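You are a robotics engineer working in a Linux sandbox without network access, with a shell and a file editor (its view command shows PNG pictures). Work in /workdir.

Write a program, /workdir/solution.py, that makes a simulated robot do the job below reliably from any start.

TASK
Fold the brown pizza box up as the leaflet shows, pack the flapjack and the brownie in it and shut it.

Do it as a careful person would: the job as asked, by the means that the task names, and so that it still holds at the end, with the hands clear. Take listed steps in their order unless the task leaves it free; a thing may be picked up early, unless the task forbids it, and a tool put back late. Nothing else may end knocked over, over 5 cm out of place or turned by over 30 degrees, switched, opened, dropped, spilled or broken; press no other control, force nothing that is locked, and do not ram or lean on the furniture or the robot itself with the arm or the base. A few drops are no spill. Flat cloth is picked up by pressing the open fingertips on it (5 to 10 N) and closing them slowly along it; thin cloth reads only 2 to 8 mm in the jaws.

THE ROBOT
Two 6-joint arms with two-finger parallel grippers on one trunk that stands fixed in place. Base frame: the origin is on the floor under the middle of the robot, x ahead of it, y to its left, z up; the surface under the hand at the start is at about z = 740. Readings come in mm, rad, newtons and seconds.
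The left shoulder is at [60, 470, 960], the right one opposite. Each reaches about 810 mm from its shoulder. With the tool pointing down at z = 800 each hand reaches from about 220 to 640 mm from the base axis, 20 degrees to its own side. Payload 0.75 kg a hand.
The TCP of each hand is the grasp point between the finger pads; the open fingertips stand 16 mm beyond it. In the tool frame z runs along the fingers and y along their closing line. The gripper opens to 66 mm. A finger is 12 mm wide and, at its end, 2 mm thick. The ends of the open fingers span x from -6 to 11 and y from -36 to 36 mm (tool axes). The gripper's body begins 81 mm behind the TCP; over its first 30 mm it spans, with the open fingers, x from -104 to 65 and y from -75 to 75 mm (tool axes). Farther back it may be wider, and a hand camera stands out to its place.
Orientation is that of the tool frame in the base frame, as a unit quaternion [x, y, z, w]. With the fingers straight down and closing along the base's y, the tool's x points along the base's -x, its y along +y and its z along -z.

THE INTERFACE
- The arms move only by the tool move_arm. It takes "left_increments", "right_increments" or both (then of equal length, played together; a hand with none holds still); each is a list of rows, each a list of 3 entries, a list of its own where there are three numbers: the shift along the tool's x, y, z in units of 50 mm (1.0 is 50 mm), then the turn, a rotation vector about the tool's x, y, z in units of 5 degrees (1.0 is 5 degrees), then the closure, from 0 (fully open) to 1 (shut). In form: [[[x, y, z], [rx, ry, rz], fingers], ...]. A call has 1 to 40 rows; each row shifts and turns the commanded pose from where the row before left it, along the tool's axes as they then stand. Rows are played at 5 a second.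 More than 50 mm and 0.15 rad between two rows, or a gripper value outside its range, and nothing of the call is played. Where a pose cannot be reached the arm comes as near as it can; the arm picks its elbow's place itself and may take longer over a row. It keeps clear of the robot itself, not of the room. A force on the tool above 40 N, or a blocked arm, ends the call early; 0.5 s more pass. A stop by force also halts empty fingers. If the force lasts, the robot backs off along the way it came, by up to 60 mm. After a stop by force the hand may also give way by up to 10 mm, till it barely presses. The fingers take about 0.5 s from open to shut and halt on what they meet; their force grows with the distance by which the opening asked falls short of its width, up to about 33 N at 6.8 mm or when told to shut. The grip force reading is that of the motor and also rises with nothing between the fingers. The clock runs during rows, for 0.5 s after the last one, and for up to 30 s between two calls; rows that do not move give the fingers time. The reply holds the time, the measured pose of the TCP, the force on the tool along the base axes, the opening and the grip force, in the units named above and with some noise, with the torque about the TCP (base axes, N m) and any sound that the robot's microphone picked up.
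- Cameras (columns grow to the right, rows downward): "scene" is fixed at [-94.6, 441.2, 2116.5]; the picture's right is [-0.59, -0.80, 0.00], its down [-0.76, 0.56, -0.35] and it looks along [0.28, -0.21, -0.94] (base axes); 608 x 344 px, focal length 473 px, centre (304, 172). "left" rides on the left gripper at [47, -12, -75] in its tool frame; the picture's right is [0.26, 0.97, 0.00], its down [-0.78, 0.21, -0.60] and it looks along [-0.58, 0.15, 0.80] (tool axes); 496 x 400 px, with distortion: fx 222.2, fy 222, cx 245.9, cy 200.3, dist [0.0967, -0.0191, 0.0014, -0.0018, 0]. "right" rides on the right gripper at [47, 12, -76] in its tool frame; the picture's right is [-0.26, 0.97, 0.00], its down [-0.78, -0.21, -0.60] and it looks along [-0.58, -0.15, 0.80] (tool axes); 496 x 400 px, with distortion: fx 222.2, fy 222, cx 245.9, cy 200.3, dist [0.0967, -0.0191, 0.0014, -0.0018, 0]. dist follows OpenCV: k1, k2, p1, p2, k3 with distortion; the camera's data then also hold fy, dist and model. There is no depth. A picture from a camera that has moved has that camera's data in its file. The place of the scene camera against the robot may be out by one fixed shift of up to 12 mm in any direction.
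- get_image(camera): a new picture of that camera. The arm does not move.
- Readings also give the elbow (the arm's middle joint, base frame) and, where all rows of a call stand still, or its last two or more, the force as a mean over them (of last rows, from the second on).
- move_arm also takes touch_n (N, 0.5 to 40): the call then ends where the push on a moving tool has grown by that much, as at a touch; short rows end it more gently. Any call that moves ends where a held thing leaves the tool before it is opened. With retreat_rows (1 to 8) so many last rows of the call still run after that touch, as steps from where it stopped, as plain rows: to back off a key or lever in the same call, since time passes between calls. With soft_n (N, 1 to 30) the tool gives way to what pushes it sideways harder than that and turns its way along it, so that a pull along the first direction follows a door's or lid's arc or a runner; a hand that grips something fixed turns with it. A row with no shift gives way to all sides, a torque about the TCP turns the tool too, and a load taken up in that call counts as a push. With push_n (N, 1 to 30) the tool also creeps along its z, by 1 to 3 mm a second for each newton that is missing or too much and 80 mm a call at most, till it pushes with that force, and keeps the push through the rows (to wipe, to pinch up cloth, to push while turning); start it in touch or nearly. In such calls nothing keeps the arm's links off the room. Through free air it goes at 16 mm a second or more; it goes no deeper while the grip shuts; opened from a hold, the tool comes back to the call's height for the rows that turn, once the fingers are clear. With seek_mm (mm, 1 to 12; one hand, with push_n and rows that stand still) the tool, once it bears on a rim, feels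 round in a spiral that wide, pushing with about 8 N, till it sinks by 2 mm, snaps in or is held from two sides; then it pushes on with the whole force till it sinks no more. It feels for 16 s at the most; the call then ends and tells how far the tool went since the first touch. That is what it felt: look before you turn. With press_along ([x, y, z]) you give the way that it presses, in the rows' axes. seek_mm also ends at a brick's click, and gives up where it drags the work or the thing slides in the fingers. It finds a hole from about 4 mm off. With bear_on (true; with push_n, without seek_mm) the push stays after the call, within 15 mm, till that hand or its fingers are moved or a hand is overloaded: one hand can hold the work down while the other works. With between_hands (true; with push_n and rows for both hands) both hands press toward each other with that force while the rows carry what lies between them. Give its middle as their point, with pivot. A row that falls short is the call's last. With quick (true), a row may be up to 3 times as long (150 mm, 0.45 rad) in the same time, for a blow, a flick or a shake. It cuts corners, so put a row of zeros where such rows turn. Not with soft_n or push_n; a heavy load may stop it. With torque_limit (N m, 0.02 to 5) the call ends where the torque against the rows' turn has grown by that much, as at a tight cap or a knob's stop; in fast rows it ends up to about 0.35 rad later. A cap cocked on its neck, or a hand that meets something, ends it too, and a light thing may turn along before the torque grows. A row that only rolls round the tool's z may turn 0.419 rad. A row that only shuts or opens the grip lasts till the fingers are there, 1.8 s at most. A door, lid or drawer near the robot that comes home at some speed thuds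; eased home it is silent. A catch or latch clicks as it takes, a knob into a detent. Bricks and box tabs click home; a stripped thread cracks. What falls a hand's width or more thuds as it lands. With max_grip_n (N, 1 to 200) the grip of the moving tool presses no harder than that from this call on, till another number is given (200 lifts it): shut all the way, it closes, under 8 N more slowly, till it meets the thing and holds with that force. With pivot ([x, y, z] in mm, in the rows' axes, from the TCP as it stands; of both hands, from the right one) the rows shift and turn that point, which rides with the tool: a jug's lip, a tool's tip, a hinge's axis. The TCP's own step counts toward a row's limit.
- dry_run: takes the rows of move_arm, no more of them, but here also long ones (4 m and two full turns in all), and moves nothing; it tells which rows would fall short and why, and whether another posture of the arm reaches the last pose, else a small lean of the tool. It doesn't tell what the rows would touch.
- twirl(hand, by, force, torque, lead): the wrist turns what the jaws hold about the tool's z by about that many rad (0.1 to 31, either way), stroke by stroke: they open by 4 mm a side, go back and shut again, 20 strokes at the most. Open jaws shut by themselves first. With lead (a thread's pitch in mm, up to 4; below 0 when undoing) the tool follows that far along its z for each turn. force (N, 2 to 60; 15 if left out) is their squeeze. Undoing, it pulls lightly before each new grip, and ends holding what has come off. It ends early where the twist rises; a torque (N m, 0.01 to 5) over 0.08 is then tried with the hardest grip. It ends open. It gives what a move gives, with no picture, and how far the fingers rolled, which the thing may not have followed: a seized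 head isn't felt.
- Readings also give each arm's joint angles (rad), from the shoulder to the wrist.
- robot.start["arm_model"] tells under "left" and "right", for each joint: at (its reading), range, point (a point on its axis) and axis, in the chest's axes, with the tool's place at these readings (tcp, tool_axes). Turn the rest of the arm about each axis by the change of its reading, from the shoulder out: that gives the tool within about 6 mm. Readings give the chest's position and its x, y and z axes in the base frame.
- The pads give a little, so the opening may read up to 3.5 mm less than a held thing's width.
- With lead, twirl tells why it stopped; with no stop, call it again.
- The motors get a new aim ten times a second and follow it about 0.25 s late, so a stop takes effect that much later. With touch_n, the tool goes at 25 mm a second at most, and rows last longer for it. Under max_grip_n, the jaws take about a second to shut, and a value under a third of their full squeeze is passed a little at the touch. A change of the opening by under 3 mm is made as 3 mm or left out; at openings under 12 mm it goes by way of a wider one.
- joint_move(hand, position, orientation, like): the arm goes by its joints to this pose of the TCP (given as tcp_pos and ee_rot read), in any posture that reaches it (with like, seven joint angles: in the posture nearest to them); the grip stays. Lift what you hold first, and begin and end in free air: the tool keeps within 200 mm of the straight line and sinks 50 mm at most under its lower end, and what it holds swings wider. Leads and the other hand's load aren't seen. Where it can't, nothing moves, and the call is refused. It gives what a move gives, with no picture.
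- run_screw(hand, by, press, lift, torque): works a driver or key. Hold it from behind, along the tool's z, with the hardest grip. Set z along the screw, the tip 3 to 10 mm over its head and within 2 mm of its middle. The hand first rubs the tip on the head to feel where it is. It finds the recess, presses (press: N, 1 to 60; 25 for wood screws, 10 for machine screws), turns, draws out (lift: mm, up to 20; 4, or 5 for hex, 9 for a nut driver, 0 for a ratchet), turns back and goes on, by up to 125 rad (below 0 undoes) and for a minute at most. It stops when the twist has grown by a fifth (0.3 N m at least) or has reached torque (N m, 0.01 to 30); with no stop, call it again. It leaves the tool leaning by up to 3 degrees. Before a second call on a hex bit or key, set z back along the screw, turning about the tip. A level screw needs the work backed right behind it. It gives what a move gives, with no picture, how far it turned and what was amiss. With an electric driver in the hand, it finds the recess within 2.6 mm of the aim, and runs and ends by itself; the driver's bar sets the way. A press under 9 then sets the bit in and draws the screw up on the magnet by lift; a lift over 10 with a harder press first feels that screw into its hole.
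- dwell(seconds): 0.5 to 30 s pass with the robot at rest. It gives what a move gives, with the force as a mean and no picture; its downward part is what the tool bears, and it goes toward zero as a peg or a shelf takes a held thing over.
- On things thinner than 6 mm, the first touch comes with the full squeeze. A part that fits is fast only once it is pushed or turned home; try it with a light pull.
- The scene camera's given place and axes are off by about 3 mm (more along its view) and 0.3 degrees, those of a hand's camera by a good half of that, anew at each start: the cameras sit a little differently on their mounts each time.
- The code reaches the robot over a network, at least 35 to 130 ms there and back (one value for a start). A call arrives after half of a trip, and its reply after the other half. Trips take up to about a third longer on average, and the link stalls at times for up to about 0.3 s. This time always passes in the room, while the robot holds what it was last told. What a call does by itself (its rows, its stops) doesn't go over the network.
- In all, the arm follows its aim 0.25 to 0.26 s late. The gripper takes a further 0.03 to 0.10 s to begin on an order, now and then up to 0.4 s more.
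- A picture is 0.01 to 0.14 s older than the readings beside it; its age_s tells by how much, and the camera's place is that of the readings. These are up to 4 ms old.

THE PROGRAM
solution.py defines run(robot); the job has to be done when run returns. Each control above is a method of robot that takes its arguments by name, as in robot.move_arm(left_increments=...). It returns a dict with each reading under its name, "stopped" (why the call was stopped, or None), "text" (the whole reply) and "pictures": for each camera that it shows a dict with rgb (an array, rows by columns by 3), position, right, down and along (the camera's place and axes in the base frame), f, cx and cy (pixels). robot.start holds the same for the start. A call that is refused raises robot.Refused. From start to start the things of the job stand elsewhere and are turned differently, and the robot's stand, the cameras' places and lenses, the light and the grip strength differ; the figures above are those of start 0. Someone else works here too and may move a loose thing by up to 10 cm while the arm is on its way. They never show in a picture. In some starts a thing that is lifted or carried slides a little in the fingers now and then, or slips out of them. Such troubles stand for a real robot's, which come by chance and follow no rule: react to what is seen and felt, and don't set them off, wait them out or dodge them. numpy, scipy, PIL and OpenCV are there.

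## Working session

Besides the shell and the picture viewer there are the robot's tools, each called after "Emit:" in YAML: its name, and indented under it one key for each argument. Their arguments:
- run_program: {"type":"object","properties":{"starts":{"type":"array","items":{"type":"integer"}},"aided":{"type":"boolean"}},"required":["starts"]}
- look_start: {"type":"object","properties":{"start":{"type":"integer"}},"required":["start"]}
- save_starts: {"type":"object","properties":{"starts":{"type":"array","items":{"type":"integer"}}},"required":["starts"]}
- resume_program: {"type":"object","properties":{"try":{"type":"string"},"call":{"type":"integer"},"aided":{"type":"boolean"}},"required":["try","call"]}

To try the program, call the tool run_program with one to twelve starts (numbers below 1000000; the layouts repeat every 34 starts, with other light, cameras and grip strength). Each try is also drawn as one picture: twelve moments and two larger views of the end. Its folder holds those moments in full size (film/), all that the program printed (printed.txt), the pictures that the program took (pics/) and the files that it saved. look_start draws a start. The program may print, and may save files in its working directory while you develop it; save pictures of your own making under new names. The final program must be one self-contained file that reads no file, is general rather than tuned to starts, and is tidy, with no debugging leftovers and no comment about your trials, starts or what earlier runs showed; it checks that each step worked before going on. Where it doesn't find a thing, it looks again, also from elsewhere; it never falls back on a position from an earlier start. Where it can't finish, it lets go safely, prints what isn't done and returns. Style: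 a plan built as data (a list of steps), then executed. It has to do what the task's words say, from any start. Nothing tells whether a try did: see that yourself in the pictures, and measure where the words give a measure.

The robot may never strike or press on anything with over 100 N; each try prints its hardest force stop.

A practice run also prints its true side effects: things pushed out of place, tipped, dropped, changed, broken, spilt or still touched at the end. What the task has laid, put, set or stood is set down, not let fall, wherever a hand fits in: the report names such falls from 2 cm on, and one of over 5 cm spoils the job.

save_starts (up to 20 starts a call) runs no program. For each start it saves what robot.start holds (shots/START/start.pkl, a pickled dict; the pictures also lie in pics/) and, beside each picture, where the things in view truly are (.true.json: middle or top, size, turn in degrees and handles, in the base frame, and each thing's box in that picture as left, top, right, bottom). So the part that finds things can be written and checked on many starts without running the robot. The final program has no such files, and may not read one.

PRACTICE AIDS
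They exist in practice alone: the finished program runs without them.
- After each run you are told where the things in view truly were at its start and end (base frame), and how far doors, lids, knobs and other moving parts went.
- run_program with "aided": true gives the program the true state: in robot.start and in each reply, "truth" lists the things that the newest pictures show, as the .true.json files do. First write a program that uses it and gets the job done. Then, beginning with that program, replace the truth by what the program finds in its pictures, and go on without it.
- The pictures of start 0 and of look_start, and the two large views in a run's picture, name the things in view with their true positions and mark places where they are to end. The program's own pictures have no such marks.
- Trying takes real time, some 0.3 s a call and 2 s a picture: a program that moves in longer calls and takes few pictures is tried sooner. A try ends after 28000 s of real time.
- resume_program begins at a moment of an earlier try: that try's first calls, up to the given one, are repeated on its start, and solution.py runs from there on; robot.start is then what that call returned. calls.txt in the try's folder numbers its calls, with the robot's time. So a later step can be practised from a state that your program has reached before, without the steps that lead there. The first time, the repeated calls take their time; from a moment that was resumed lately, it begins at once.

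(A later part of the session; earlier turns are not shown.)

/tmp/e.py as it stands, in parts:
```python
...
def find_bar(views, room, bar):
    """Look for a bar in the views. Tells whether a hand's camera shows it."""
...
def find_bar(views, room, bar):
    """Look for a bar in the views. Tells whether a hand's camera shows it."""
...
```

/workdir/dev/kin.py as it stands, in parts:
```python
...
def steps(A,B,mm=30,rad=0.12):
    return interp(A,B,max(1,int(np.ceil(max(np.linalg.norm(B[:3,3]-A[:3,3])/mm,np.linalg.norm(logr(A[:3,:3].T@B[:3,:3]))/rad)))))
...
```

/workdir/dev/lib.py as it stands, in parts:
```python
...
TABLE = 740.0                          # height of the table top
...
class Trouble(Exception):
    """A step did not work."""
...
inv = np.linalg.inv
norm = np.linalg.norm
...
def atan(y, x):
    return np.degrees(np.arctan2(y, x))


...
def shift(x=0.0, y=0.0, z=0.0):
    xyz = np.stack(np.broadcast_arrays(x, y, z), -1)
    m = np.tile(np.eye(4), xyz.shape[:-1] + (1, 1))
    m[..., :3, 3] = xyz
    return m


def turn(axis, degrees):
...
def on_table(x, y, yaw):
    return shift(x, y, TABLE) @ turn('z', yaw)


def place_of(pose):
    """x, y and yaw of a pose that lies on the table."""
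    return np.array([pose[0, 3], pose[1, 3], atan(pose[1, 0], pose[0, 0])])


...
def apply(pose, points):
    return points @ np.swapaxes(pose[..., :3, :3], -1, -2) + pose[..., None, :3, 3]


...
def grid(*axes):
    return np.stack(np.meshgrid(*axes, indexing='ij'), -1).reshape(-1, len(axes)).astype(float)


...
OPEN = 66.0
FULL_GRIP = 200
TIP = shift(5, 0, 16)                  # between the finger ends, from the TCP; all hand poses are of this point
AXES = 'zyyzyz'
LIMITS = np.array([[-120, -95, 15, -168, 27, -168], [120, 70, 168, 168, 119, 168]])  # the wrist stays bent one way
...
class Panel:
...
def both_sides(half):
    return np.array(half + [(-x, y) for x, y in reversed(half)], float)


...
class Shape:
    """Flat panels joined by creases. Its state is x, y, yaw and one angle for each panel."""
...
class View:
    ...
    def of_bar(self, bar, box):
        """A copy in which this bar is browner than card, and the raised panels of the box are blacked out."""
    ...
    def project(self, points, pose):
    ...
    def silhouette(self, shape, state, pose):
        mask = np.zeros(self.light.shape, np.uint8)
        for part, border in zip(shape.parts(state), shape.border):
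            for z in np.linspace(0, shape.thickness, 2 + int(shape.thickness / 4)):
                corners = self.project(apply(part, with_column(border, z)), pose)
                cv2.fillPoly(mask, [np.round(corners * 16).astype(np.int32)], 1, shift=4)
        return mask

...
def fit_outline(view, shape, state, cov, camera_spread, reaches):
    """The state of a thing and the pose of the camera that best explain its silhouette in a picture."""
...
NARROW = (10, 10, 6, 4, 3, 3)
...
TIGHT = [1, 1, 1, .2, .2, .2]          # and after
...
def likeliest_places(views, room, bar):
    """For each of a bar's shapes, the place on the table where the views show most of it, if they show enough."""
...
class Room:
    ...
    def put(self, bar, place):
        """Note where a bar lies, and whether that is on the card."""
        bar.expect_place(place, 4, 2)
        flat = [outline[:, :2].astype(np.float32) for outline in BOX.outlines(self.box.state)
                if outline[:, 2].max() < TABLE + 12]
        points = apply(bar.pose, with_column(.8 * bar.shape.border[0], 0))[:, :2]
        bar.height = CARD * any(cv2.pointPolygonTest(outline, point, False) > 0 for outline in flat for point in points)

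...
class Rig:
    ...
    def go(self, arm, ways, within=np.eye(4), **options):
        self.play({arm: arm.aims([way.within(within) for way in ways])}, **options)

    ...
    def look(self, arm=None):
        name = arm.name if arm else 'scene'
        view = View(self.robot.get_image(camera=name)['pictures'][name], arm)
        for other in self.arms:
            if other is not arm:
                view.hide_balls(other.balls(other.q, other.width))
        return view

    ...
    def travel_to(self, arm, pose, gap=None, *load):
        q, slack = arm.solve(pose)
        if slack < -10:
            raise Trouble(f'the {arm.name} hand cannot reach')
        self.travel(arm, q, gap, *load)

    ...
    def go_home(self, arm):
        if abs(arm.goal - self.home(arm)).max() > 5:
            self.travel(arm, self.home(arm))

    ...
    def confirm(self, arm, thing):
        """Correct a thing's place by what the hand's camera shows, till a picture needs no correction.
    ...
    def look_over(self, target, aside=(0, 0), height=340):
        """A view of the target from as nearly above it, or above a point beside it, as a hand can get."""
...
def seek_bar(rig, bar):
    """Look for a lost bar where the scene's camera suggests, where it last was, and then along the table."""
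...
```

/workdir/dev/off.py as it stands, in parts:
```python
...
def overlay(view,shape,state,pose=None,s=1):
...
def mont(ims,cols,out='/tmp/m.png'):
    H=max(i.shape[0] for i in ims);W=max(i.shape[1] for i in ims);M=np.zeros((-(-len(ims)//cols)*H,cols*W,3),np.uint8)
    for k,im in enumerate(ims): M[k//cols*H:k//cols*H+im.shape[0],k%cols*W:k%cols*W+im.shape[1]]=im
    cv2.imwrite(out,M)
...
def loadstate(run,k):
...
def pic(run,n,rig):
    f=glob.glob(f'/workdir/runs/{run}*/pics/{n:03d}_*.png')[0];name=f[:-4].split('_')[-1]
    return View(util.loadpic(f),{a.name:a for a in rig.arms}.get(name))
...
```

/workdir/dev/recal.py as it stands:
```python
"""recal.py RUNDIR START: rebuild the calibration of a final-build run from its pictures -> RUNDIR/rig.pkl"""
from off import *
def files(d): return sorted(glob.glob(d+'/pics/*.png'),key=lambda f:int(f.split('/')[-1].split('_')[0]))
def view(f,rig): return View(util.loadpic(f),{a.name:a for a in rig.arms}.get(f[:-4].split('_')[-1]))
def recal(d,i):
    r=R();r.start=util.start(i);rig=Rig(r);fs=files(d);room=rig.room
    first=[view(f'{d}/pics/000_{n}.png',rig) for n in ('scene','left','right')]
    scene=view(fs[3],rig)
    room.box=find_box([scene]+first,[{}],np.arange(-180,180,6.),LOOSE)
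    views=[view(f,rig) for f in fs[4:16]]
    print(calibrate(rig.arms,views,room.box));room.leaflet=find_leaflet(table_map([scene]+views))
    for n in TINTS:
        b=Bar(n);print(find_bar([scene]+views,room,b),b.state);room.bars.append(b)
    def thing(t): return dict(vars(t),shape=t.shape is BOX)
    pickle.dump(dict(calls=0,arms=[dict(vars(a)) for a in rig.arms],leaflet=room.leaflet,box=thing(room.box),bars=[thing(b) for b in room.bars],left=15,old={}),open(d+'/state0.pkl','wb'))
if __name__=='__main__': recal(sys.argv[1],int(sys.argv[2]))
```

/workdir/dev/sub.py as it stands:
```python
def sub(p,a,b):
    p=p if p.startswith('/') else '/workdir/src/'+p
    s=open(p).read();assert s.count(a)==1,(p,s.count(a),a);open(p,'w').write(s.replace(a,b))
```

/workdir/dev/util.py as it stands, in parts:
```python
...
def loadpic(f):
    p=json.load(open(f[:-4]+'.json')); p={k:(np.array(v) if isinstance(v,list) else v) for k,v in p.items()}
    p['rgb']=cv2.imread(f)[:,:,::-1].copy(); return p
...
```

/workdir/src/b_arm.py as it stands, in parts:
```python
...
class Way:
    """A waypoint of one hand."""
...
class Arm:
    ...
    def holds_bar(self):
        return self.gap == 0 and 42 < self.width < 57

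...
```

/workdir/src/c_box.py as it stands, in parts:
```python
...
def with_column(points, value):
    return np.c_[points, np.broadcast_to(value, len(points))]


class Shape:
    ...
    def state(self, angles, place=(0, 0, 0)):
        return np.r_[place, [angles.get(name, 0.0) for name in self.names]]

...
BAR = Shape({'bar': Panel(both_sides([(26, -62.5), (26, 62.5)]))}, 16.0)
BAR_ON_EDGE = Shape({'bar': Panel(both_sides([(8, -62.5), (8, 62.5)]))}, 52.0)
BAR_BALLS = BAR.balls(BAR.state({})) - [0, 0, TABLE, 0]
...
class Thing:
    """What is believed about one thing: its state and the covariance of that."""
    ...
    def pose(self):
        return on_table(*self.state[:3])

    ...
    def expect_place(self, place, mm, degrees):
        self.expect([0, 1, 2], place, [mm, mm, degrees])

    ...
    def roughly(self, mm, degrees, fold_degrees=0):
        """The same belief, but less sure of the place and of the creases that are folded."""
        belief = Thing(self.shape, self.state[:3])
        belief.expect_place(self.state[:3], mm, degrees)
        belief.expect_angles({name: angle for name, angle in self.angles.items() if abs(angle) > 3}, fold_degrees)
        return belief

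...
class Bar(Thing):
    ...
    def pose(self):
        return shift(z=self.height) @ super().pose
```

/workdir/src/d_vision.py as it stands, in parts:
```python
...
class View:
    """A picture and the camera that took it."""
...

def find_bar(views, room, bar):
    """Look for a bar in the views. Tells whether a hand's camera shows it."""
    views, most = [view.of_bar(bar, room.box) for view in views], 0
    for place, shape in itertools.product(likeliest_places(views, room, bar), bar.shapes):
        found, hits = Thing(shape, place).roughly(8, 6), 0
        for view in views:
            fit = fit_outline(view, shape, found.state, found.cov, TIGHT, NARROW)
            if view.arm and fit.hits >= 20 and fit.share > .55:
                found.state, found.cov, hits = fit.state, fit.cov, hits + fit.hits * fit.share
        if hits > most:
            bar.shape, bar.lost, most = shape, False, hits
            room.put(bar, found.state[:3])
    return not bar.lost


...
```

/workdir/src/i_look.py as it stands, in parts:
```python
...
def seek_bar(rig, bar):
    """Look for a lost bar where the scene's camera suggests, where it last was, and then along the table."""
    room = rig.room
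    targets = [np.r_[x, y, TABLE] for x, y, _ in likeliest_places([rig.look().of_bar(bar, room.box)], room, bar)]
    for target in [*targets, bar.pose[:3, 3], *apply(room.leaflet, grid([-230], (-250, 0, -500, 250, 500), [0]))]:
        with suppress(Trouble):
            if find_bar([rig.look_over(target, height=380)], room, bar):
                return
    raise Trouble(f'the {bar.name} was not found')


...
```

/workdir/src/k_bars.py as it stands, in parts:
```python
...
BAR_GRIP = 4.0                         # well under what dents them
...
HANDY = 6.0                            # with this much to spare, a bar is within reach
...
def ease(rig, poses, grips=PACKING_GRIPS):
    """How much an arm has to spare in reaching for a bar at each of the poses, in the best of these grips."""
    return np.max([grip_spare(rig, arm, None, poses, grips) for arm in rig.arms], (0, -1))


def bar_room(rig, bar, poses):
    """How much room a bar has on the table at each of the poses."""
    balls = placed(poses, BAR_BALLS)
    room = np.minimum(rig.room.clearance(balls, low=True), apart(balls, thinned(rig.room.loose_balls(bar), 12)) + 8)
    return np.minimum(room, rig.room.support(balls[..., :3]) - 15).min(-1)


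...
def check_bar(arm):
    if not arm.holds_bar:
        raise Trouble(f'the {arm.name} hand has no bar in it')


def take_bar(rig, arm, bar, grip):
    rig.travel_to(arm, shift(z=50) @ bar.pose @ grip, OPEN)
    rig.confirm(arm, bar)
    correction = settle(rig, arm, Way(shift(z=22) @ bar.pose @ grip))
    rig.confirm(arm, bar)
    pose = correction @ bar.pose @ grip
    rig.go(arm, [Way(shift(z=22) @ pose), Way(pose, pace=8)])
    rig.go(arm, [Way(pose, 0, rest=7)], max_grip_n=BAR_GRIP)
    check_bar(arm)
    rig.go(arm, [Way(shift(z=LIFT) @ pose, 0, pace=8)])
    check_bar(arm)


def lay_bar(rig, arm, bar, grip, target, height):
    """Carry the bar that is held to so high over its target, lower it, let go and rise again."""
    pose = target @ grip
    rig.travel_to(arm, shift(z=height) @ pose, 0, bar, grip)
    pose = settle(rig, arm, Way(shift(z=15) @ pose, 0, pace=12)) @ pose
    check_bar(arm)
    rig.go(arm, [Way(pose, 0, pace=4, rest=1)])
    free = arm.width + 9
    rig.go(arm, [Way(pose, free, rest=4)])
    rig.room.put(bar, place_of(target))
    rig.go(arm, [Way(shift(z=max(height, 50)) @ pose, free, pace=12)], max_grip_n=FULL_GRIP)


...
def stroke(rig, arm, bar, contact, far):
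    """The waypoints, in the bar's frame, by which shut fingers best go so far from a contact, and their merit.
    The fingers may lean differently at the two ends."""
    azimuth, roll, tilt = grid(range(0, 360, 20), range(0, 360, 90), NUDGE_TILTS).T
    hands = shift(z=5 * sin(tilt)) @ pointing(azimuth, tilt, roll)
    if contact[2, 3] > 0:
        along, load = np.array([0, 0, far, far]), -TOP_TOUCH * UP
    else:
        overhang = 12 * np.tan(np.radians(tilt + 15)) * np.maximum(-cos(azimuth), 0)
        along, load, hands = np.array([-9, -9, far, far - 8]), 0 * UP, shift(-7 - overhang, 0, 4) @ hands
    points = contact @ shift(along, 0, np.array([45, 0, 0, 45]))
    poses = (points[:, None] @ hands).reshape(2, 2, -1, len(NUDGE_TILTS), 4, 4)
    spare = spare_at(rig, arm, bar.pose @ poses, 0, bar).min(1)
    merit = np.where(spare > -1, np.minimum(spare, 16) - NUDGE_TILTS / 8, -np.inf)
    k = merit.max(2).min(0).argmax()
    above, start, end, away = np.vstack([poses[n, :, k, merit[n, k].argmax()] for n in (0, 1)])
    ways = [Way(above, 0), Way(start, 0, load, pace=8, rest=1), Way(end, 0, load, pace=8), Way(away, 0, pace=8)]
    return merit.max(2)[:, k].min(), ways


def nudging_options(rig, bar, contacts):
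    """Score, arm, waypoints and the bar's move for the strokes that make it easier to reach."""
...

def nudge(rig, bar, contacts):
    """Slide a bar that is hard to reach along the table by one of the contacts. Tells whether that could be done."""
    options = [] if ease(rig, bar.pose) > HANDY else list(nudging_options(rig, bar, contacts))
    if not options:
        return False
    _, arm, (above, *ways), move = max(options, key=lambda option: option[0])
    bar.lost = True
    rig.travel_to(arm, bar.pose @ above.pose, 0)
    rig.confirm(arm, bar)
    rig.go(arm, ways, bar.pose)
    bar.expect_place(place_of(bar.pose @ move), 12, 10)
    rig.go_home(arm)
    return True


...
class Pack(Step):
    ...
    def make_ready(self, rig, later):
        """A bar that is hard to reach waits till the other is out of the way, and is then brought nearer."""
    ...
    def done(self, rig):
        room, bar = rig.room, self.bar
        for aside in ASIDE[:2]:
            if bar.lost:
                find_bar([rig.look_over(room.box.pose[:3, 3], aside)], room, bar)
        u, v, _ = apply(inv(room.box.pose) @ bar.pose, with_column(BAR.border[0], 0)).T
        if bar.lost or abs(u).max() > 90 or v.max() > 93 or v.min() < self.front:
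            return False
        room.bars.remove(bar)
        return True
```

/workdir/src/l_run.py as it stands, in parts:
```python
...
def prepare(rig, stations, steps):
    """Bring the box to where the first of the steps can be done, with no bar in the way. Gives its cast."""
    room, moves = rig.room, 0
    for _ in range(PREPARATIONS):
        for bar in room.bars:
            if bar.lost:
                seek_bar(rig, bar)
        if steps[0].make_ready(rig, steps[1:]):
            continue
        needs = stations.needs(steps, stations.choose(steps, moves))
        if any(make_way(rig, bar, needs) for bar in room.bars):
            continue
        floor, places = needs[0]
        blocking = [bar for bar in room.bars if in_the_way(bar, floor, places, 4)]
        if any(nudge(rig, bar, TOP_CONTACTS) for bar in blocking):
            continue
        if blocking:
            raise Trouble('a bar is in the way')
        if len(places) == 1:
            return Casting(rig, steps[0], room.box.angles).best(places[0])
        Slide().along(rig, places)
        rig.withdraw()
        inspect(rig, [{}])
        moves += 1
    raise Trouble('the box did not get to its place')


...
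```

```bash
cd /workdir && cat runs/091_start130/log.txt runs/092_start136/log.txt | cut -c1-150; cat > /tmp/a.py <<'E'
from recal import *
ims=[]
for run,src,k,tp in (('091_start130','084_start130',1,(482,-164,12)),('092_start136','084_start136',0,(411,532,14))):
    rig,plan=loadstate(src,0);bar=rig.room.bars[k];bar.fallen=True
    for f in files('runs/'+run):
        n=int(f.split('/')[-1][:3])
        if n<52: continue
        v=view(f,rig);p=v.project(np.array([[tp[0],tp[1],766.]]),v.pose)[0]
        vb=v.of_bar(bar,rig.room.box);d=inv(on_table(*tp))@v.pose[:,3]
        out=[]
        for place in likeliest_places([vb],rig.room,bar):
            for sh in bar.shapes:
                b=Thing(sh,place).roughly(8,6);fit=fit_outline(vb,sh,b.state,b.cov,TIGHT,NARROW)
                out.append(f"{'F' if sh is BAR else 'E'}{fit.hits}/{fit.due}:{np.nansum(vb.silhouette(sh,fit.state,fit.camera)*vb.alike):.0f}")
        bar.lost=True;ok=find_bar([v],rig.room,bar)
        print(run,n,'cam',d[:3].round(),out,ok and ('F' if bar.shape is BAR else 'E',bar.state[:3]))
        im=cv2.resize(v.rgb.astype(np.uint8)[:,:,::-1],None,fx=2,fy=2,interpolation=cv2.INTER_CUBIC)
        if ok: im=overlay(vb,bar.shape,bar.state,None,2)
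        x,y=(p*2).astype(int).clip(0,[im.shape[1],im.shape[0]]);im=cv2.copyMakeBorder(im,110,110,110,110,0)[y:y+220,x:x+220].copy();cv2.putText(im,str(n),(5,20),0,.7,(0,255,255),2);ims.append(im)
mont(ims,7)
E
./py /tmp/a.py
```

```text
[41 135s]    sync left [ -97. -260.  105.   29.  -32.   75.]
[41 135s]    sync right [ -67. -346. -122.   -2.  -27.   -9.]
[47 149s] view 0 0 [ -0.   2. 381.   1.]
[50 157s] view 90 0 [ 54. -40. 376.   1.]
[53 163s] view -90 0 [-77.  16. 445.   1.]
[56 171s] view 170 60 [ 48. -42. 381.   1.]
[59 175s] view -170 -60 [-190.  -64.  318.    1.]
[62 183s] view 250 0 [ 56. -11. 337.   1.]
[65 189s] view -250 0 [-233.   47.  240.    1.]
[68 197s] view 300 100 [ 52.  20. 337.   1.]
[71 203s] view -300 100 [-284.   60.  291.    1.]
[74 210s] view 0 250 [ 50. 237. 239.   1.]
[77 216s] view 0 -250 [ -53. -236.  241.    1.]
[80 224s] view 200 0 [ 72. -12. 191.   1.]
[83 230s] view -200 0 [-185.   39.  194.    1.]
[41 147s]    sync left [-48. 366. 242.  11. -30.  58.]
[41 147s]    sync right [ -69. -342. -123.   -2.  -27.   -9.]
[48 160s] view 0 0 [ -1.  -0. 379.   1.]
[51 170s] view 90 0 [ 63. -14. 377.   1.]
[54 174s] view -90 0 [-76.  19. 445.   1.]
[57 190s] view 170 60 [146.  42. 427.   1.]
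[60 193s] view -170 -60 [-149.  -42.  423.    1.]
[63 209s] view 250 0 [172.  51. 290.   1.]
[66 212s] view -250 0 [-209.  -61.  348.    1.]
[69 227s] view 300 100 [170.  51. 286.   1.]
[72 232s] view -300 100 [-210.   52.  348.    1.]
[75 245s] view 0 250 [ 58. 234. 240.   1.]
[78 250s] view 0 -250 [ -58. -234.  243.    1.]
[81 267s] view 200 0 [184.  55. 195.   1.]
[84 273s] view -200 0 [-183.  -55.  192.    1.]
091_start130 62 cam [ -0.   2. 381.] ['F8/50:-873', 'E36/37:923'] ('E', array([ 481.7, -164.8,   24.2]))
091_start130 66 cam [ 54. -40. 376.] ['F12/70:-108', 'E31/35:948', 'F30/70:-230', 'E31/35:955'] ('E', array([ 481.7, -163.4,   24.2]))
091_start130 69 cam [-77.  16. 445.] ['F30/70:-369', 'E55/56:698'] ('E', array([ 481.2, -165.2,   24.1]))
091_start130 73 cam [ 48. -42. 381.] ['F12/69:-156', 'E33/35:930', 'F29/70:-302', 'E31/35:924'] ('E', array([ 481.7, -163.9,   24.4]))
091_start130 77 cam [-190.  -64.  318.] ['F32/70:1350', 'E29/56:1855', 'F29/70:1370', 'E29/56:1839'] False
091_start130 80 cam [ 56. -11. 337.] ['F11/66:54', 'E29/34:1343', 'F29/70:-63', 'E29/34:1343'] ('E', array([ 482.4, -165.1,   24.3]))
091_start130 84 cam [-233.   47.  240.] ['F40/54:2534', 'E31/48:2630', 'F40/52:2534', 'E30/48:2623'] ('F', array([ 501.2, -160.7,   24.1]))
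091_start130 88 cam [ 52.  20. 337.] ['F8/65:89', 'E29/34:1361', 'F27/70:-23', 'E29/34:1357'] ('E', array([ 482.3, -165.2,   24.3]))
091_start130 91 cam [-284.   60.  291.] ['F54/67:1639', 'E28/56:1631', 'F56/65:1646', 'E28/56:1633'] ('F', array([ 503. , -162.3,   24.2]))
091_start130 95 cam [ 50. 237. 239.] ['F23/70:898', 'E31/34:1675', 'F27/67:1016', 'E20/36:1020'] ('E', array([ 482.9, -166.6,   24.3]))
091_start130 98 cam [ -53. -236.  241.] ['F13/69:485', 'E36/56:1568', 'F26/69:506', 'E28/56:1140'] ('E', array([ 480. , -160.6,   25.8]))
091_start130 102 cam [ 72. -12. 191.] ['F26/70:3851', 'E27/33:6199', 'F26/70:3842', 'E28/33:6220'] ('E', array([ 481.6, -162.8,   24.2]))
091_start130 105 cam [-185.   39.  194.] ['F32/45:3948', 'E0/53:1233', 'F34/50:4026', 'E0/51:1894'] ('F', array([ 502.5, -157.4,   23.8]))
091_start130 107 cam [-339. 1236. 1168.] ['F0/30:-360', 'E0/0:-199'] False
092_start136 65 cam [ -1.  -0. 379.] ['F49/50:2096', 'E11/44:749', 'F48/49:2084', 'E24/56:604'] ('F', array([378.4, 594.2,  31.1]))
092_start136 69 cam [ 63. -14. 377.] ['F57/58:1521', 'E24/56:781', 'F56/58:1533', 'E24/56:758'] ('F', array([378.7, 595.5,  30.4]))
092_start136 72 cam [-76.  19. 445.] ['F70/70:1384', 'E11/56:785', 'F70/70:1382', 'E29/56:584'] ('F', array([377.8, 593.9,  30.4]))
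092_start136 76 cam [146.  42. 427.] ['F60/67:1024', 'E26/56:739', 'F17/55:-453', 'E17/46:-445'] ('F', array([378.5, 595.3,  29.3]))
092_start136 80 cam [-149.  -42.  423.] ['F66/70:1438', 'E27/56:979', 'F13/70:-131', 'E28/56:1018'] ('F', array([376.9, 595.3,  30.8]))
092_start136 84 cam [172.  51. 290.] ['F49/68:1631', 'E31/56:1670', 'F42/67:1632', 'E36/56:1367'] ('F', array([377.1, 594.2,  29.2]))
092_start136 87 cam [-209.  -61.  348.] ['F36/62:1707', 'E28/53:1777', 'F5/65:-691', 'E25/55:1704'] ('F', array([379. , 595.1,  30.5]))
092_start136 91 cam [170.  51. 286.] ['F53/70:1689', 'E37/55:1745', 'F53/70:1663', 'E36/56:1399'] ('F', array([376.9, 594.3,  28.9]))
092_start136 95 cam [-210.   52.  348.] ['F43/55:1795', 'E16/52:1607', 'F8/68:-441', 'E26/52:1558'] ('F', array([378. , 596. ,  30.8]))
092_start136 98 cam [ 58. 234. 240.] ['F54/70:2491', 'E16/51:2031', 'F23/70:-322', 'E18/48:-667'] ('F', array([379.7, 593.7,  30.8]))
092_start136 102 cam [ -58. -234.  243.] ['F35/70:1480', 'E22/56:969', 'F8/70:335', 'E16/56:1190'] False
092_start136 106 cam [184.  55. 195.] ['F62/70:2414', 'E19/50:1439', 'F61/70:2412', 'E16/51:1146'] ('F', array([376.5, 594.3,  29.4]))
092_start136 109 cam [-183.  -55.  192.] ['F35/62:4235', 'E22/50:2648', 'F0/69:-5277', 'E20/56:2126'] ('F', array([379.5, 595.7,  30.6]))
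092_start136 112 cam [-232.  479.  675.] ['F61/70:640', 'E23/56:236', 'F64/70:650', 'E23/56:212'] False
```

View /tmp/m.png

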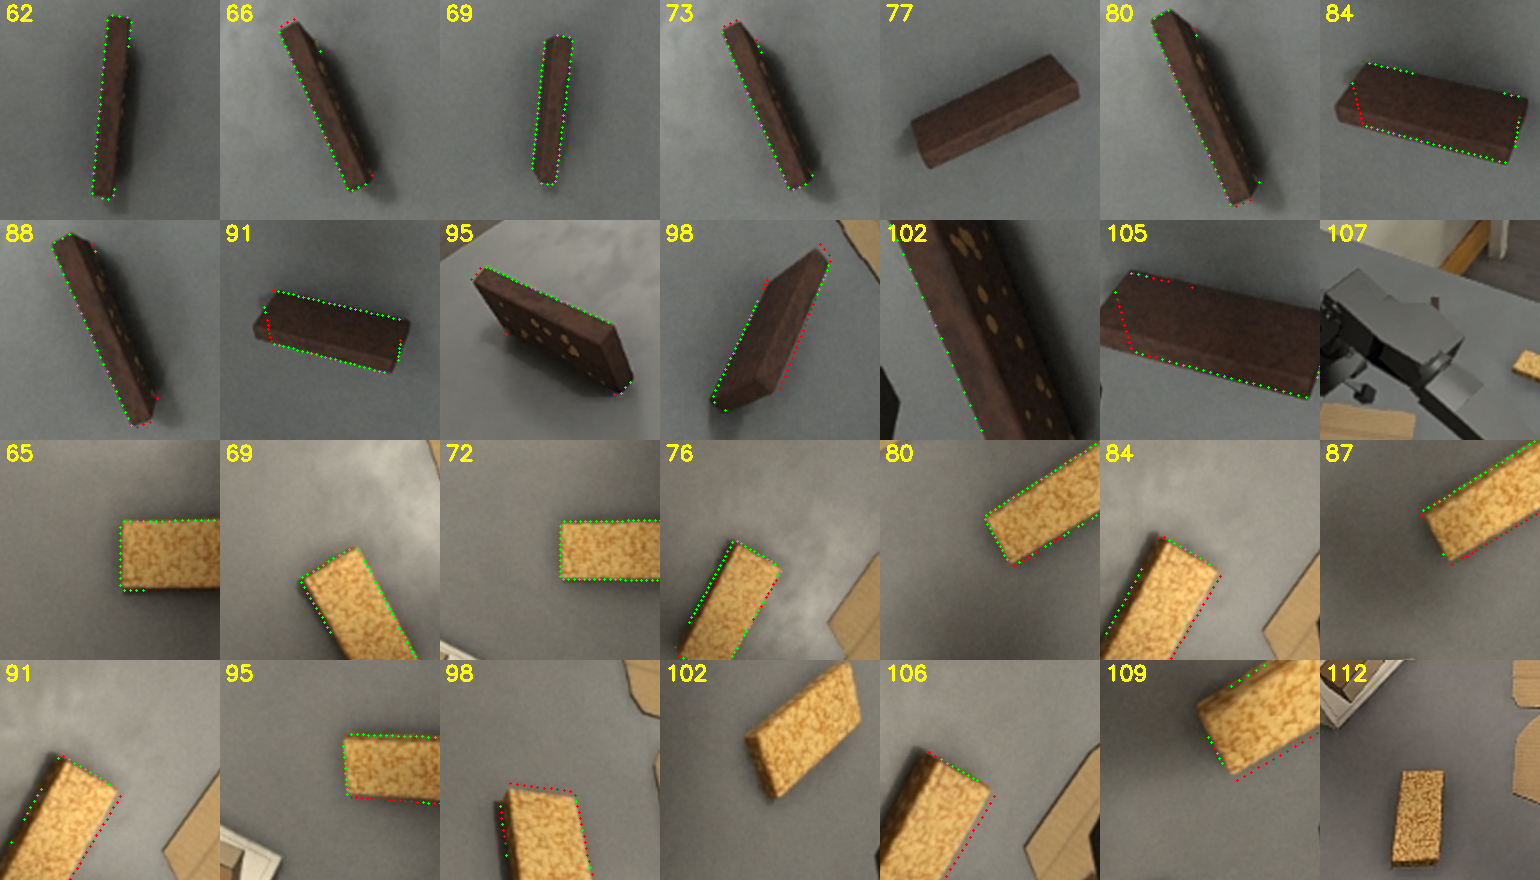

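```bash
cd /workdir && head -12 runs/092_start136/calls.txt; sed -n 42,50p runs/092_start136/calls.txt; ls runs/092_start136/film; sed -n 1,12p runs/092_start136/printed.txt
```

```text
1 3.0 s move_arm
2 5.0 s move_arm
3 5.1 s get_image
4 8.9 s move_arm
5 9.0 s get_image
6 13.7 s move_arm
7 13.7 s get_image
8 17.2 s move_arm
9 17.3 s get_image
10 23.5 s move_arm
11 23.6 s get_image
12 32.0 s move_arm
42 148.6 s move_arm
43 150.8 s move_arm
44 151.6 s move_arm
45 155.8 s move_arm
46 157.9 s move_arm
47 158.0 s get_image
48 160.0 s move_arm
49 165.1 s move_arm
50 165.2 s get_image
00_139s.png
01_147s.png
02_156s.png
03_174s.png
04_190s.png
05_201s.png
06_212s.png
07_227s.png
08_245s.png
09_273s.png
10_273s.png
11_273s.png
```

View /workdir/runs/092_start136/film.png

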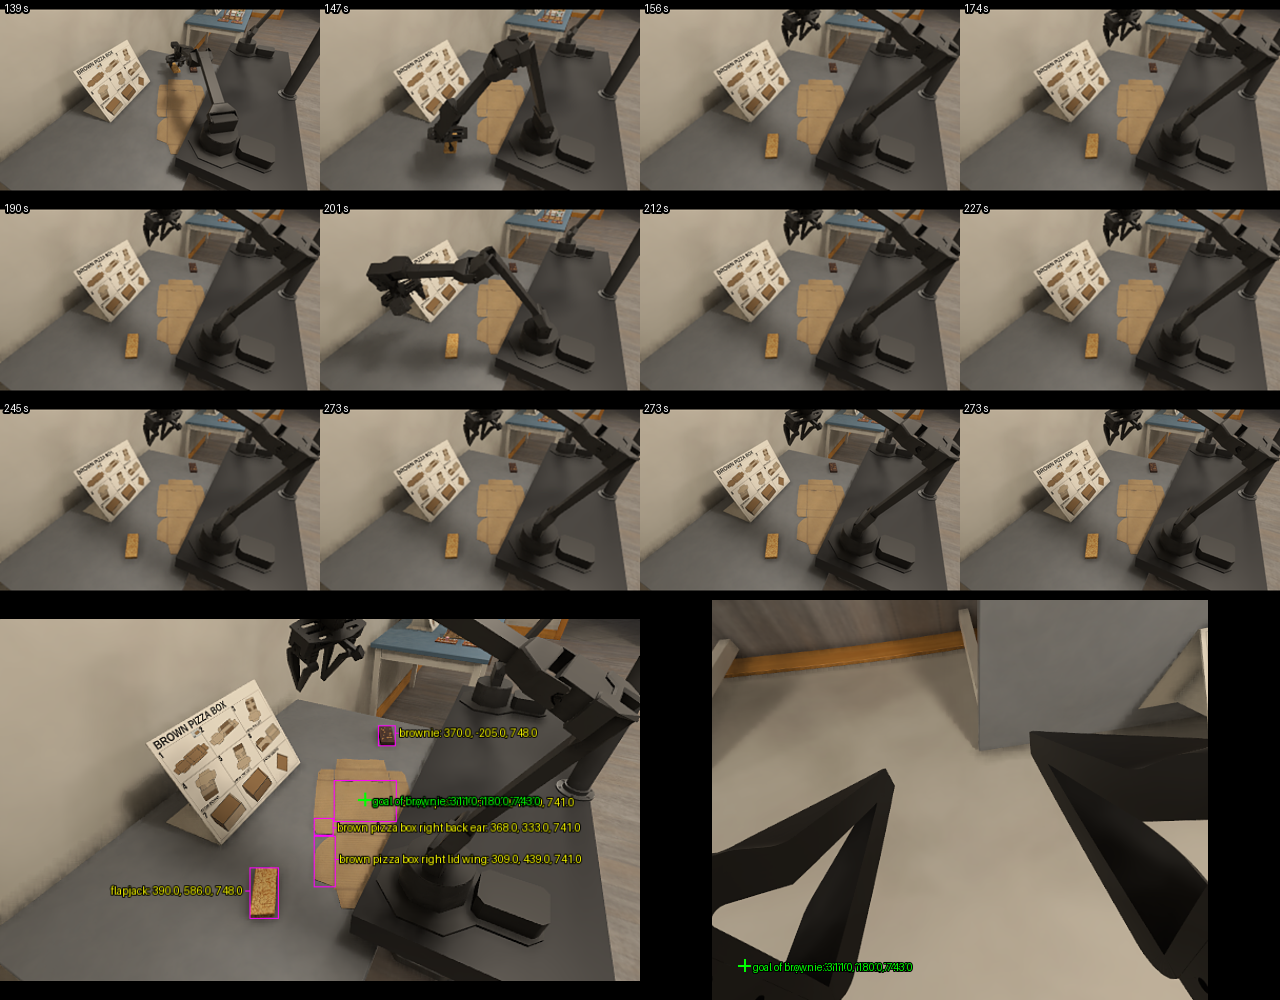

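```bash
cd /workdir && cat > /tmp/e.py <<'E'
from sub import sub
sub('i_look.py', '''    """Look for a lost bar where the scene's camera suggests, where it last was, and then along the table."""
    room = rig.room
    targets = [np.r_[x, y, TABLE] for x, y, _ in likeliest_places([rig.look().of_bar(bar, room.box)], room, bar)]
    for target in [*targets, bar.pose[:3, 3], *apply(room.leaflet, grid([-230], (-250, 0, -500, 250, 500), [0]))]:
        with suppress(Trouble):
            if find_bar([rig.look_over(target, height=380)], room, bar):
                return
''', '''    """Look for a lost bar with the scene's camera, where it last was, and then along the table.

    Only from straight above can one that stands on its edge be told from one that lies flat.
    """
    room = rig.room
    for target in [None, bar.pose[:3, 3], *apply(room.leaflet, grid([-230], (-250, 0, -500, 250, 500), [0]))]:
        with suppress(Trouble):
            glance = rig.look() if target is None else rig.look_over(target, height=380)
            if not bar.fallen and find_bar([glance], room, bar):
                return
            for x, y, _ in likeliest_places([glance.of_bar(bar, room.box)], room, bar):
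                if find_bar([rig.look_over(np.r_[x, y, TABLE], height=380)], room, bar):
                    return
''')
sub('k_bars.py', '''    rig.go(arm, [Way(pose, 0, rest=7)], max_grip_n=BAR_GRIP)
    check_bar(arm)
''', '''    for rise in (0, 3, 6):             # so light a grip does not close while the fingertips rub on the table
        if arm.width > BAR_WIDTH:
            rig.go(arm, [Way(shift(z=rise) @ pose, 0, rest=7)], max_grip_n=BAR_GRIP)
    check_bar(arm)
    bar.fallen = True                  # unless it gets laid down
''')
sub('k_bars.py', '''    rig.room.put(bar, place_of(target))
''', '''    rig.room.put(bar, place_of(target))
    bar.fallen = False
''')
sub('k_bars.py', "    if contact[2, 3] > 0:\n", "    if contact[2, 3] == bar.shape.thickness:\n")
sub('k_bars.py', '''def nudge(rig, bar, contacts):
    """Slide a bar that is hard to reach along the table by one of the contacts. Tells whether that could be done."""
    options = [] if ease(rig, bar.pose) > HANDY else list(nudging_options(rig, bar, contacts))
    if not options:
        return False
    _, arm, (above, *ways), move = max(options, key=lambda option: option[0])
    bar.lost = True
    rig.travel_to(arm, bar.pose @ above.pose, 0)
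    rig.confirm(arm, bar)
    rig.go(arm, ways, bar.pose)
    bar.expect_place(place_of(bar.pose @ move), 12, 10)
    rig.go_home(arm)
    return True
''', '''def toppling_options(rig, bar):
    """The same for the strokes that tip a bar from its edge onto its face."""
    for heading, arm in itertools.product(turn('z', [0, 180]), rig.arms):
        move = heading @ shift(36)
        room = np.minimum(bar_room(rig, bar, bar.pose @ move @ shift(z=[0, 45])), 20).sum()
        merit, ways = stroke(rig, arm, bar, heading @ shift(-8, 0, 36), 30)
        if merit > -np.inf and room > -30:
            yield merit + room + min(ease(rig, bar.pose @ move), 16), arm, ways, move


def push(rig, bar, options):
    """Do the best of these strokes. Tells whether there was one."""
    options = list(options)
    if options:
        _, arm, (above, *ways), move = max(options, key=lambda option: option[0])
        bar.lost = True
        rig.travel_to(arm, bar.pose @ above.pose, 0)
        rig.confirm(arm, bar)
        rig.go(arm, ways, bar.pose)
        bar.shape = BAR
        bar.expect_place(place_of(bar.pose @ move), 12, 10)
        rig.go_home(arm)
    return bool(options)


def nudge(rig, bar, contacts):
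    """Slide a bar that is hard to reach along the table by one of the contacts. Tells whether that could be done."""
    return ease(rig, bar.pose) <= HANDY and push(rig, bar, nudging_options(rig, bar, contacts))


def lay_flat(rig, bar):
    """Tip a bar over if it stands on its edge. Tells whether it did."""
    if bar.shape is BAR_ON_EDGE and not push(rig, bar, toppling_options(rig, bar)):
        raise Trouble(f'the {bar.name} cannot be laid flat')
    return bar.lost
''')
sub('k_bars.py', '''            if bar.lost:
                find_bar(''', '''            if bar.lost and not bar.fallen:        # even if it fell into the box, it is to be laid there properly
                find_bar(''')
sub('k_bars.py', "with_column(BAR.border[0], 0)).T", "with_column(bar.shape.border[0], 0)).T")
sub('l_run.py', "        if steps[0].make_ready(rig, steps[1:]):", "        if any(lay_flat(rig, bar) for bar in room.bars) or steps[0].make_ready(rig, steps[1:]):")
sub('b_arm.py', "42 < self.width < 57", "42 < self.width < 57")
E
./py /tmp/e.py; grep -n "57" src/b_arm.py | head -3
```

```text
13:GIVE = np.array([.63, .26, .27, .57, .54, 2.9])       # degrees per N m of load
140:        return self.gap == 0 and 42 < self.width < 57
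```

```bash
cd /workdir && cat > /tmp/e.py <<'E'
from sub import sub
sub('k_bars.py', '''    """Tip a bar over if it stands on its edge. Tells whether it did."""
    if bar.shape is BAR_ON_EDGE and not push(rig, bar, toppling_options(rig, bar)):
        raise Trouble(f'the {bar.name} cannot be laid flat')
    return bar.lost
''', '''    """Tip a bar over if it stands on its edge, till it is seen to lie flat."""
    for _ in range(3):
        if bar.shape is BAR_ON_EDGE and push(rig, bar, toppling_options(rig, bar)):
            seek_bar(rig, bar)
    if bar.shape is BAR_ON_EDGE:
        raise Trouble(f'the {bar.name} cannot be laid flat')
''')
sub('l_run.py', "        if any(lay_flat(rig, bar) for bar in room.bars) or steps[0].make_ready(rig, steps[1:]):", "            lay_flat(rig, bar)\n        if steps[0].make_ready(rig, steps[1:]):")
sub('b_arm.py', "42 < self.width < 57", "BAR_WIDTHS[0] < self.width < BAR_WIDTHS[1]")
sub('b_arm.py', "FULL_GRIP = 200\n", "FULL_GRIP = 200\nBAR_WIDTHS = 42.0, 57.0                # what the opening reads with a bar in the jaws\n")
sub('k_bars.py', "arm.width > BAR_WIDTH:", "arm.width >= BAR_WIDTHS[1]:")
E
./py /tmp/e.py; dev/b.sh; cat > /tmp/a.py <<'E'
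from recal import *
import lib
run,src,k,tp='091_start130','084_start130',1,(482,-164,24)
rig,plan=loadstate(src,0);bar=rig.room.bars[k];bar.fallen=True
vs=[(int(f.split('/')[-1][:3]),view(f,rig).of_bar(bar,rig.room.box),tp) for f in files('runs/'+run) if int(f.split('/')[-1][:3])>52 and 'scene' not in f]
rig2,plan=loadstate('084_start136',0);bar=rig2.room.bars[0]
vs+=[(n,pic('084_start136',n,rig2).of_bar(bar,rig2.room.box),(410,532,14)) for n in (67,74,81)]
for w,t in ((8,52),(7.5,51),(7.5,50),(7,50),(7.5,48),(7,48)):
    sh=Shape({'bar': Panel(both_sides([(w, -62.5), (w, 62.5)]))}, float(t));out=[]
    for n,v,tp in vs:
        b=Thing(sh,tp).roughly(8,6);fit=fit_outline(v,sh,b.state,b.cov,TIGHT,NARROW);out.append(f'{fit.share:.2f}')
    print(w,t,*out)
E
./py /tmp/a.py
```

```text
8 52 0.97 0.86 0.98 0.89 0.52 0.85 0.60 0.85 0.50 0.91 0.71 0.85 0.62 0.91 0.75 0.97
7.5 51 1.00 1.00 1.00 0.97 1.00 0.97 0.93 0.94 0.98 1.00 1.00 0.97 0.90 0.91 0.95 0.94
7.5 50 1.00 1.00 1.00 1.00 1.00 1.00 1.00 1.00 1.00 1.00 1.00 1.00 1.00 0.91 0.95 0.97
7 50 0.95 1.00 1.00 1.00 1.00 1.00 1.00 1.00 1.00 1.00 1.00 1.00 1.00 0.89 1.00 1.00
7.5 48 1.00 1.00 1.00 1.00 1.00 1.00 1.00 1.00 1.00 1.00 1.00 1.00 1.00 0.91 1.00 1.00
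7 48 0.95 1.00 1.00 1.00 1.00 1.00 1.00 1.00 1.00 1.00 1.00 0.97 1.00 0.84 1.00 1.00
```

```bash
cd /workdir && cat > /tmp/e.py <<'E'
from sub import sub
sub('c_box.py', "BAR_ON_EDGE = Shape({'bar': Panel(both_sides([(8, -62.5), (8, 62.5)]))}, 52.0)", "BAR_ON_EDGE = Shape({'bar': Panel(both_sides([(7.5, -62.5), (7.5, 62.5)]))}, 50.0)      # less its rounded corners")
E
./py /tmp/e.py; dev/b.sh; cat > /tmp/a.py <<'E'
from recal import *
import collections
tal=collections.Counter()
def test(tag,v,rig,k,truth_edge):
    bar=copy(rig.room.bars[k]);bar.state=bar.state.copy();bar.cov=bar.cov.copy();tp=bar.state[:3].copy();bar.fallen=bar.lost=True
    d=inv(on_table(*tp))@v.pose[:,3];p=v.project(np.array([[*tp[:2],750]]),v.pose)[0]
    if d[2]<280 or not(40<p[0]<456 and 40<p[1]<360): return
    sl=atan(norm(d[:2]),d[2]);ok=find_bar([v],rig.room,bar)
    res='-' if not ok else ('E' if bar.shape is BAR_ON_EDGE else 'F')+('' if norm(bar.state[:2]-tp[:2])<10 else 'off')
    tal[int(sl//10)*10,res]+=1
    if res not in ('-','F'): print(tag,k,round(sl),res,bar.state[:3]-tp,flush=True)
for d in sorted(glob.glob('runs/07[78]_start*'))[:14]:
    run=d.split('/')[-1]
    try: rig,_=loadstate(run,0)
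    except Exception: continue
    for f in files(d)[4:16]:
        v=view(f,rig)
        for k in (0,1): test(f,v,rig,k,False)
for k in sorted(tal): print(k,tal[k])
E
time ./py /tmp/a.py
```

```text
runs/077_start51/pics/008_left.png 1 48 Foff [ 0.6 10.8 -0.3]
runs/077_start51/pics/022_right.png 1 41 Eoff [-12.4   3.1   0.5]
runs/077_start51/pics/034_right.png 1 44 Eoff [-12.3  -1.1   3. ]
runs/077_start52/pics/032_right.png 1 42 Eoff [-27.2  -9.5   0.2]
runs/077_start53/pics/006_left.png 0 45 Eoff [-134.4  472.9   43.9]
runs/077_start53/pics/028_right.png 0 40 Eoff [-9.8 10.4  0.4]
runs/077_start54/pics/028_right.png 0 38 Eoff [-11.1  14.6   0.6]
runs/077_start54/pics/034_right.png 1 36 Eoff [-16.9   8.8   0.3]
runs/077_start55/pics/029_right.png 1 52 Eoff [-15.3   6.6  -3. ]
runs/077_start56/pics/007_left.png 1 54 Foff [-9.9  5.6 -0.4]
runs/077_start56/pics/034_right.png 0 40 Eoff [ 4.  15.3  0.6]
runs/077_start57/pics/006_left.png 1 47 Eoff [-14.    0.9   1. ]
runs/077_start57/pics/009_left.png 0 43 Eoff [ 6.8 12.1 -0.2]
runs/077_start57/pics/038_right.png 1 42 Eoff [-16.9 -12.2   0.2]
runs/077_start58/pics/008_left.png 0 41 Eoff [ 2.1 13.2 -1. ]
runs/077_start58/pics/019_left.png 0 42 Eoff [ 6.5 11.  -0.6]
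runs/077_start58/pics/026_right.png 1 48 Eoff [-6.9 13.5 -0.7]
runs/077_start60/pics/028_right.png 1 40 Eoff [-5.2 13.8 -1.1]
runs/077_start60/pics/031_right.png 1 38 Eoff [-11.7   7.3   1.9]
runs/077_start60/pics/038_right.png 0 37 Eoff [-13.2   6.   -0.8]
runs/077_start61/pics/005_left.png 1 42 Eoff [-10.   11.8   1. ]
runs/077_start61/pics/028_right.png 1 53 Eoff [-7.6 14.4  1. ]
runs/078_start63/pics/011_left.png 1 44 Eoff [-14.8   3.7   1.6]
runs/078_start63/pics/029_right.png 0 42 Eoff [ 5.6 15.3  0.6]
runs/078_start63/pics/029_right.png 1 45 Eoff [-14.4   2.8   0.2]
runs/078_start63/pics/033_right.png 0 38 Eoff [-7.  11.1  0.6]
(0, '-') 6
(0, 'F') 1
(10, '-') 11
(10, 'F') 7
(20, '-') 17
(20, 'F') 16
(30, '-') 18
(30, 'Eoff') 6
(30, 'F') 28
(40, '-') 26
(40, 'Eoff') 16
(40, 'F') 28
(40, 'Foff') 1
(50, '-') 10
(50, 'Eoff') 2
(50, 'F') 15
(50, 'Foff') 1
real	1m52.423s
user	2m30.328s
sys	0m1.815s
```

```bash
cd /workdir && cat > /tmp/e.py <<'E'
from sub import sub
sub('d_vision.py', '''def find_bar(views, room, bar):
    """Look for a bar in the views. Tells whether a hand's camera shows it."""
    views, most = [view.of_bar(bar, room.box) for view in views], 0
    for place, shape in itertools.product(likeliest_places(views, room, bar), bar.shapes):
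        found, hits = Thing(shape, place).roughly(8, 6), 0
        for view in views:
            fit = fit_outline(view, shape, found.state, found.cov, TIGHT, NARROW)
            if view.arm and fit.hits >= 20 and fit.share > .55:
                found.state, found.cov, hits = fit.state, fit.cov, hits + fit.hits * fit.share
        if hits > most:
            bar.shape, bar.lost, most = shape, False, hits
            room.put(bar, found.state[:3])
    return not bar.lost
''', '''def coverage(view, guess):
    """How much of a bar a guess covers once it is fitted. Where both shapes do about as well, the flat one wins."""
    fit = fit_outline(view, guess.shape, guess.state, guess.cov, TIGHT, NARROW)
    covered = np.nansum(view.silhouette(guess.shape, fit.state, fit.camera) * view.alike)
    return covered if guess.shape is BAR else .8 * covered


def find_bar(views, room, bar):
    """Look for a bar in the views. Tells whether a hand's camera shows it."""
    views = [view.of_bar(bar, room.box) for view in views]
    guesses = [Thing(shape, at).roughly(8, 6) for at in likeliest_places(views, room, bar) for shape in bar.shapes]
    found = max(guesses, key=lambda guess: coverage(views[-1], guess), default=None)
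    for view in views if found else ():
        fit = fit_outline(view, found.shape, found.state, found.cov, TIGHT, NARROW)
        if view.arm and fit.hits >= 20 and fit.share > .55:
            found.state, found.cov, bar.shape, bar.lost = fit.state, fit.cov, found.shape, False
            room.put(bar, fit.state[:3])
    return not bar.lost
''')
E
./py /tmp/e.py; dev/b.sh; cat > /tmp/b.py <<'E'
from recal import *
import importlib.util,collections
spec=importlib.util.spec_from_file_location('old','/workdir/dev/solution_083.py');old=importlib.util.module_from_spec(spec);sys.modules['old']=old;spec.loader.exec_module(old)
tal=collections.Counter()
def fresh(rig,k,fallen):
    bar=copy(rig.room.bars[k]);bar.state=bar.state.copy();bar.cov=bar.cov.copy();bar.fallen=fallen;bar.lost=True;return bar
def test(f,rig,k):
    v=view(f,rig);tp=rig.room.bars[k].state[:3].copy()
    d=inv(on_table(*tp))@v.pose[:,3];p=v.project(np.array([[*tp[:2],750]]),v.pose)[0]
    if d[2]<280 or not(40<p[0]<456 and 40<p[1]<360): return
    res=''
    for fallen in (0,1):
        bar=fresh(rig,k,fallen);ok=find_bar([v],rig.room,bar)
        res+='-' if not ok else ('E' if bar.shape is BAR_ON_EDGE else 'F')+('' if norm(bar.state[:2]-tp[:2])<10 else 'off')
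    vo=old.View(util.loadpic(f),v.arm);res+=' old '+str(old.find_bar([vo],rig.room,fresh(rig,k,0)))
    tal[res]+=1
    if 'E' in res: print(f,k,res,atan(norm(d[:2]),d[2]),bar.state[:3]-tp)
for d in sorted(glob.glob('runs/07[78]_start*'))[:14]:
    try: rig,_=loadstate(d.split('/')[-1],0)
    except Exception: continue
    for f in files(d)[4:16]:
        for k in (0,1): test(f,rig,k)
print(tal)
rig,_=loadstate('084_start130',0)
for f in files('runs/091_start130')[-14:-1]:
    bar=fresh(rig,1,1);print(find_bar([view(f,rig)],rig.room,bar) and ('E' if bar.shape is BAR_ON_EDGE else 'F',bar.state[:3]),end=' ')
E
time ./py /tmp/b.py
```

```text
runs/077_start53/pics/006_left.png 0 -Eoff old False 44.67449423320237 [-134.4  472.9   43.9]
Counter({'FF old True': 115, '-- old False': 91, '-F old False': 2, '-Eoff old False': 1})
('E', array([ 481. , -164.6,   24.2])) ('E', array([ 481.2, -164.3,   24.2])) ('E', array([ 482. , -164.9,   24.2])) ('E', array([ 481.2, -164.8,   24.3])) ('E', array([ 483.1, -163.3,   24.2])) ('E', array([ 481.2, -164.7,   24.3])) ('F', array([ 500.8, -159.4,   24.2])) ('E', array([ 481.2, -165.1,   24.3])) ('F', array([ 503. , -162.3,   24.2])) ('E', array([ 481.6, -167.3,   24.3])) ('E', array([ 480.7, -160.5,   24.3])) ('E', array([ 480.2, -164.4,   24.3])) ('F', array([ 501.6, -157.5,   22.6])) 
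real	3m50.113s
user	5m14.843s
sys	0m5.019s
```

```bash
cd /workdir && cat > /tmp/a.py <<'E'
from recal import *
rig,_=loadstate('077_start53',0);bar=rig.room.bars[0];bar.fallen=bar.lost=True
v=pic('077_start53',6,rig);print(bar.state,find_bar([v],rig.room,bar),bar.state,rig.room.bars[1].state,rig.room.box.state[:3]);vb=v.of_bar(bar,rig.room.box)
fit=fit_outline(vb,bar.shape,bar.state,bar.cov,TIGHT,NARROW);print(fit.hits,fit.due,coverage(vb,bar),vb.silhouette(bar.shape,bar.state,vb.pose).sum())
mont([overlay(vb,bar.shape,bar.state,None,1),cv2.cvtColor((np.nan_to_num(vb.alike)*120+128).astype(np.uint8),cv2.COLOR_GRAY2BGR)],2)
E
./py /tmp/a.py
```

```text
[183.1 344.1   0.4   0. ] True [183.1 344.1   0.4   0. ] [ 525.2 -102.6  -86.6    0. ] [294.6 162.7  27.9]
32 56 56.283802 2010
```

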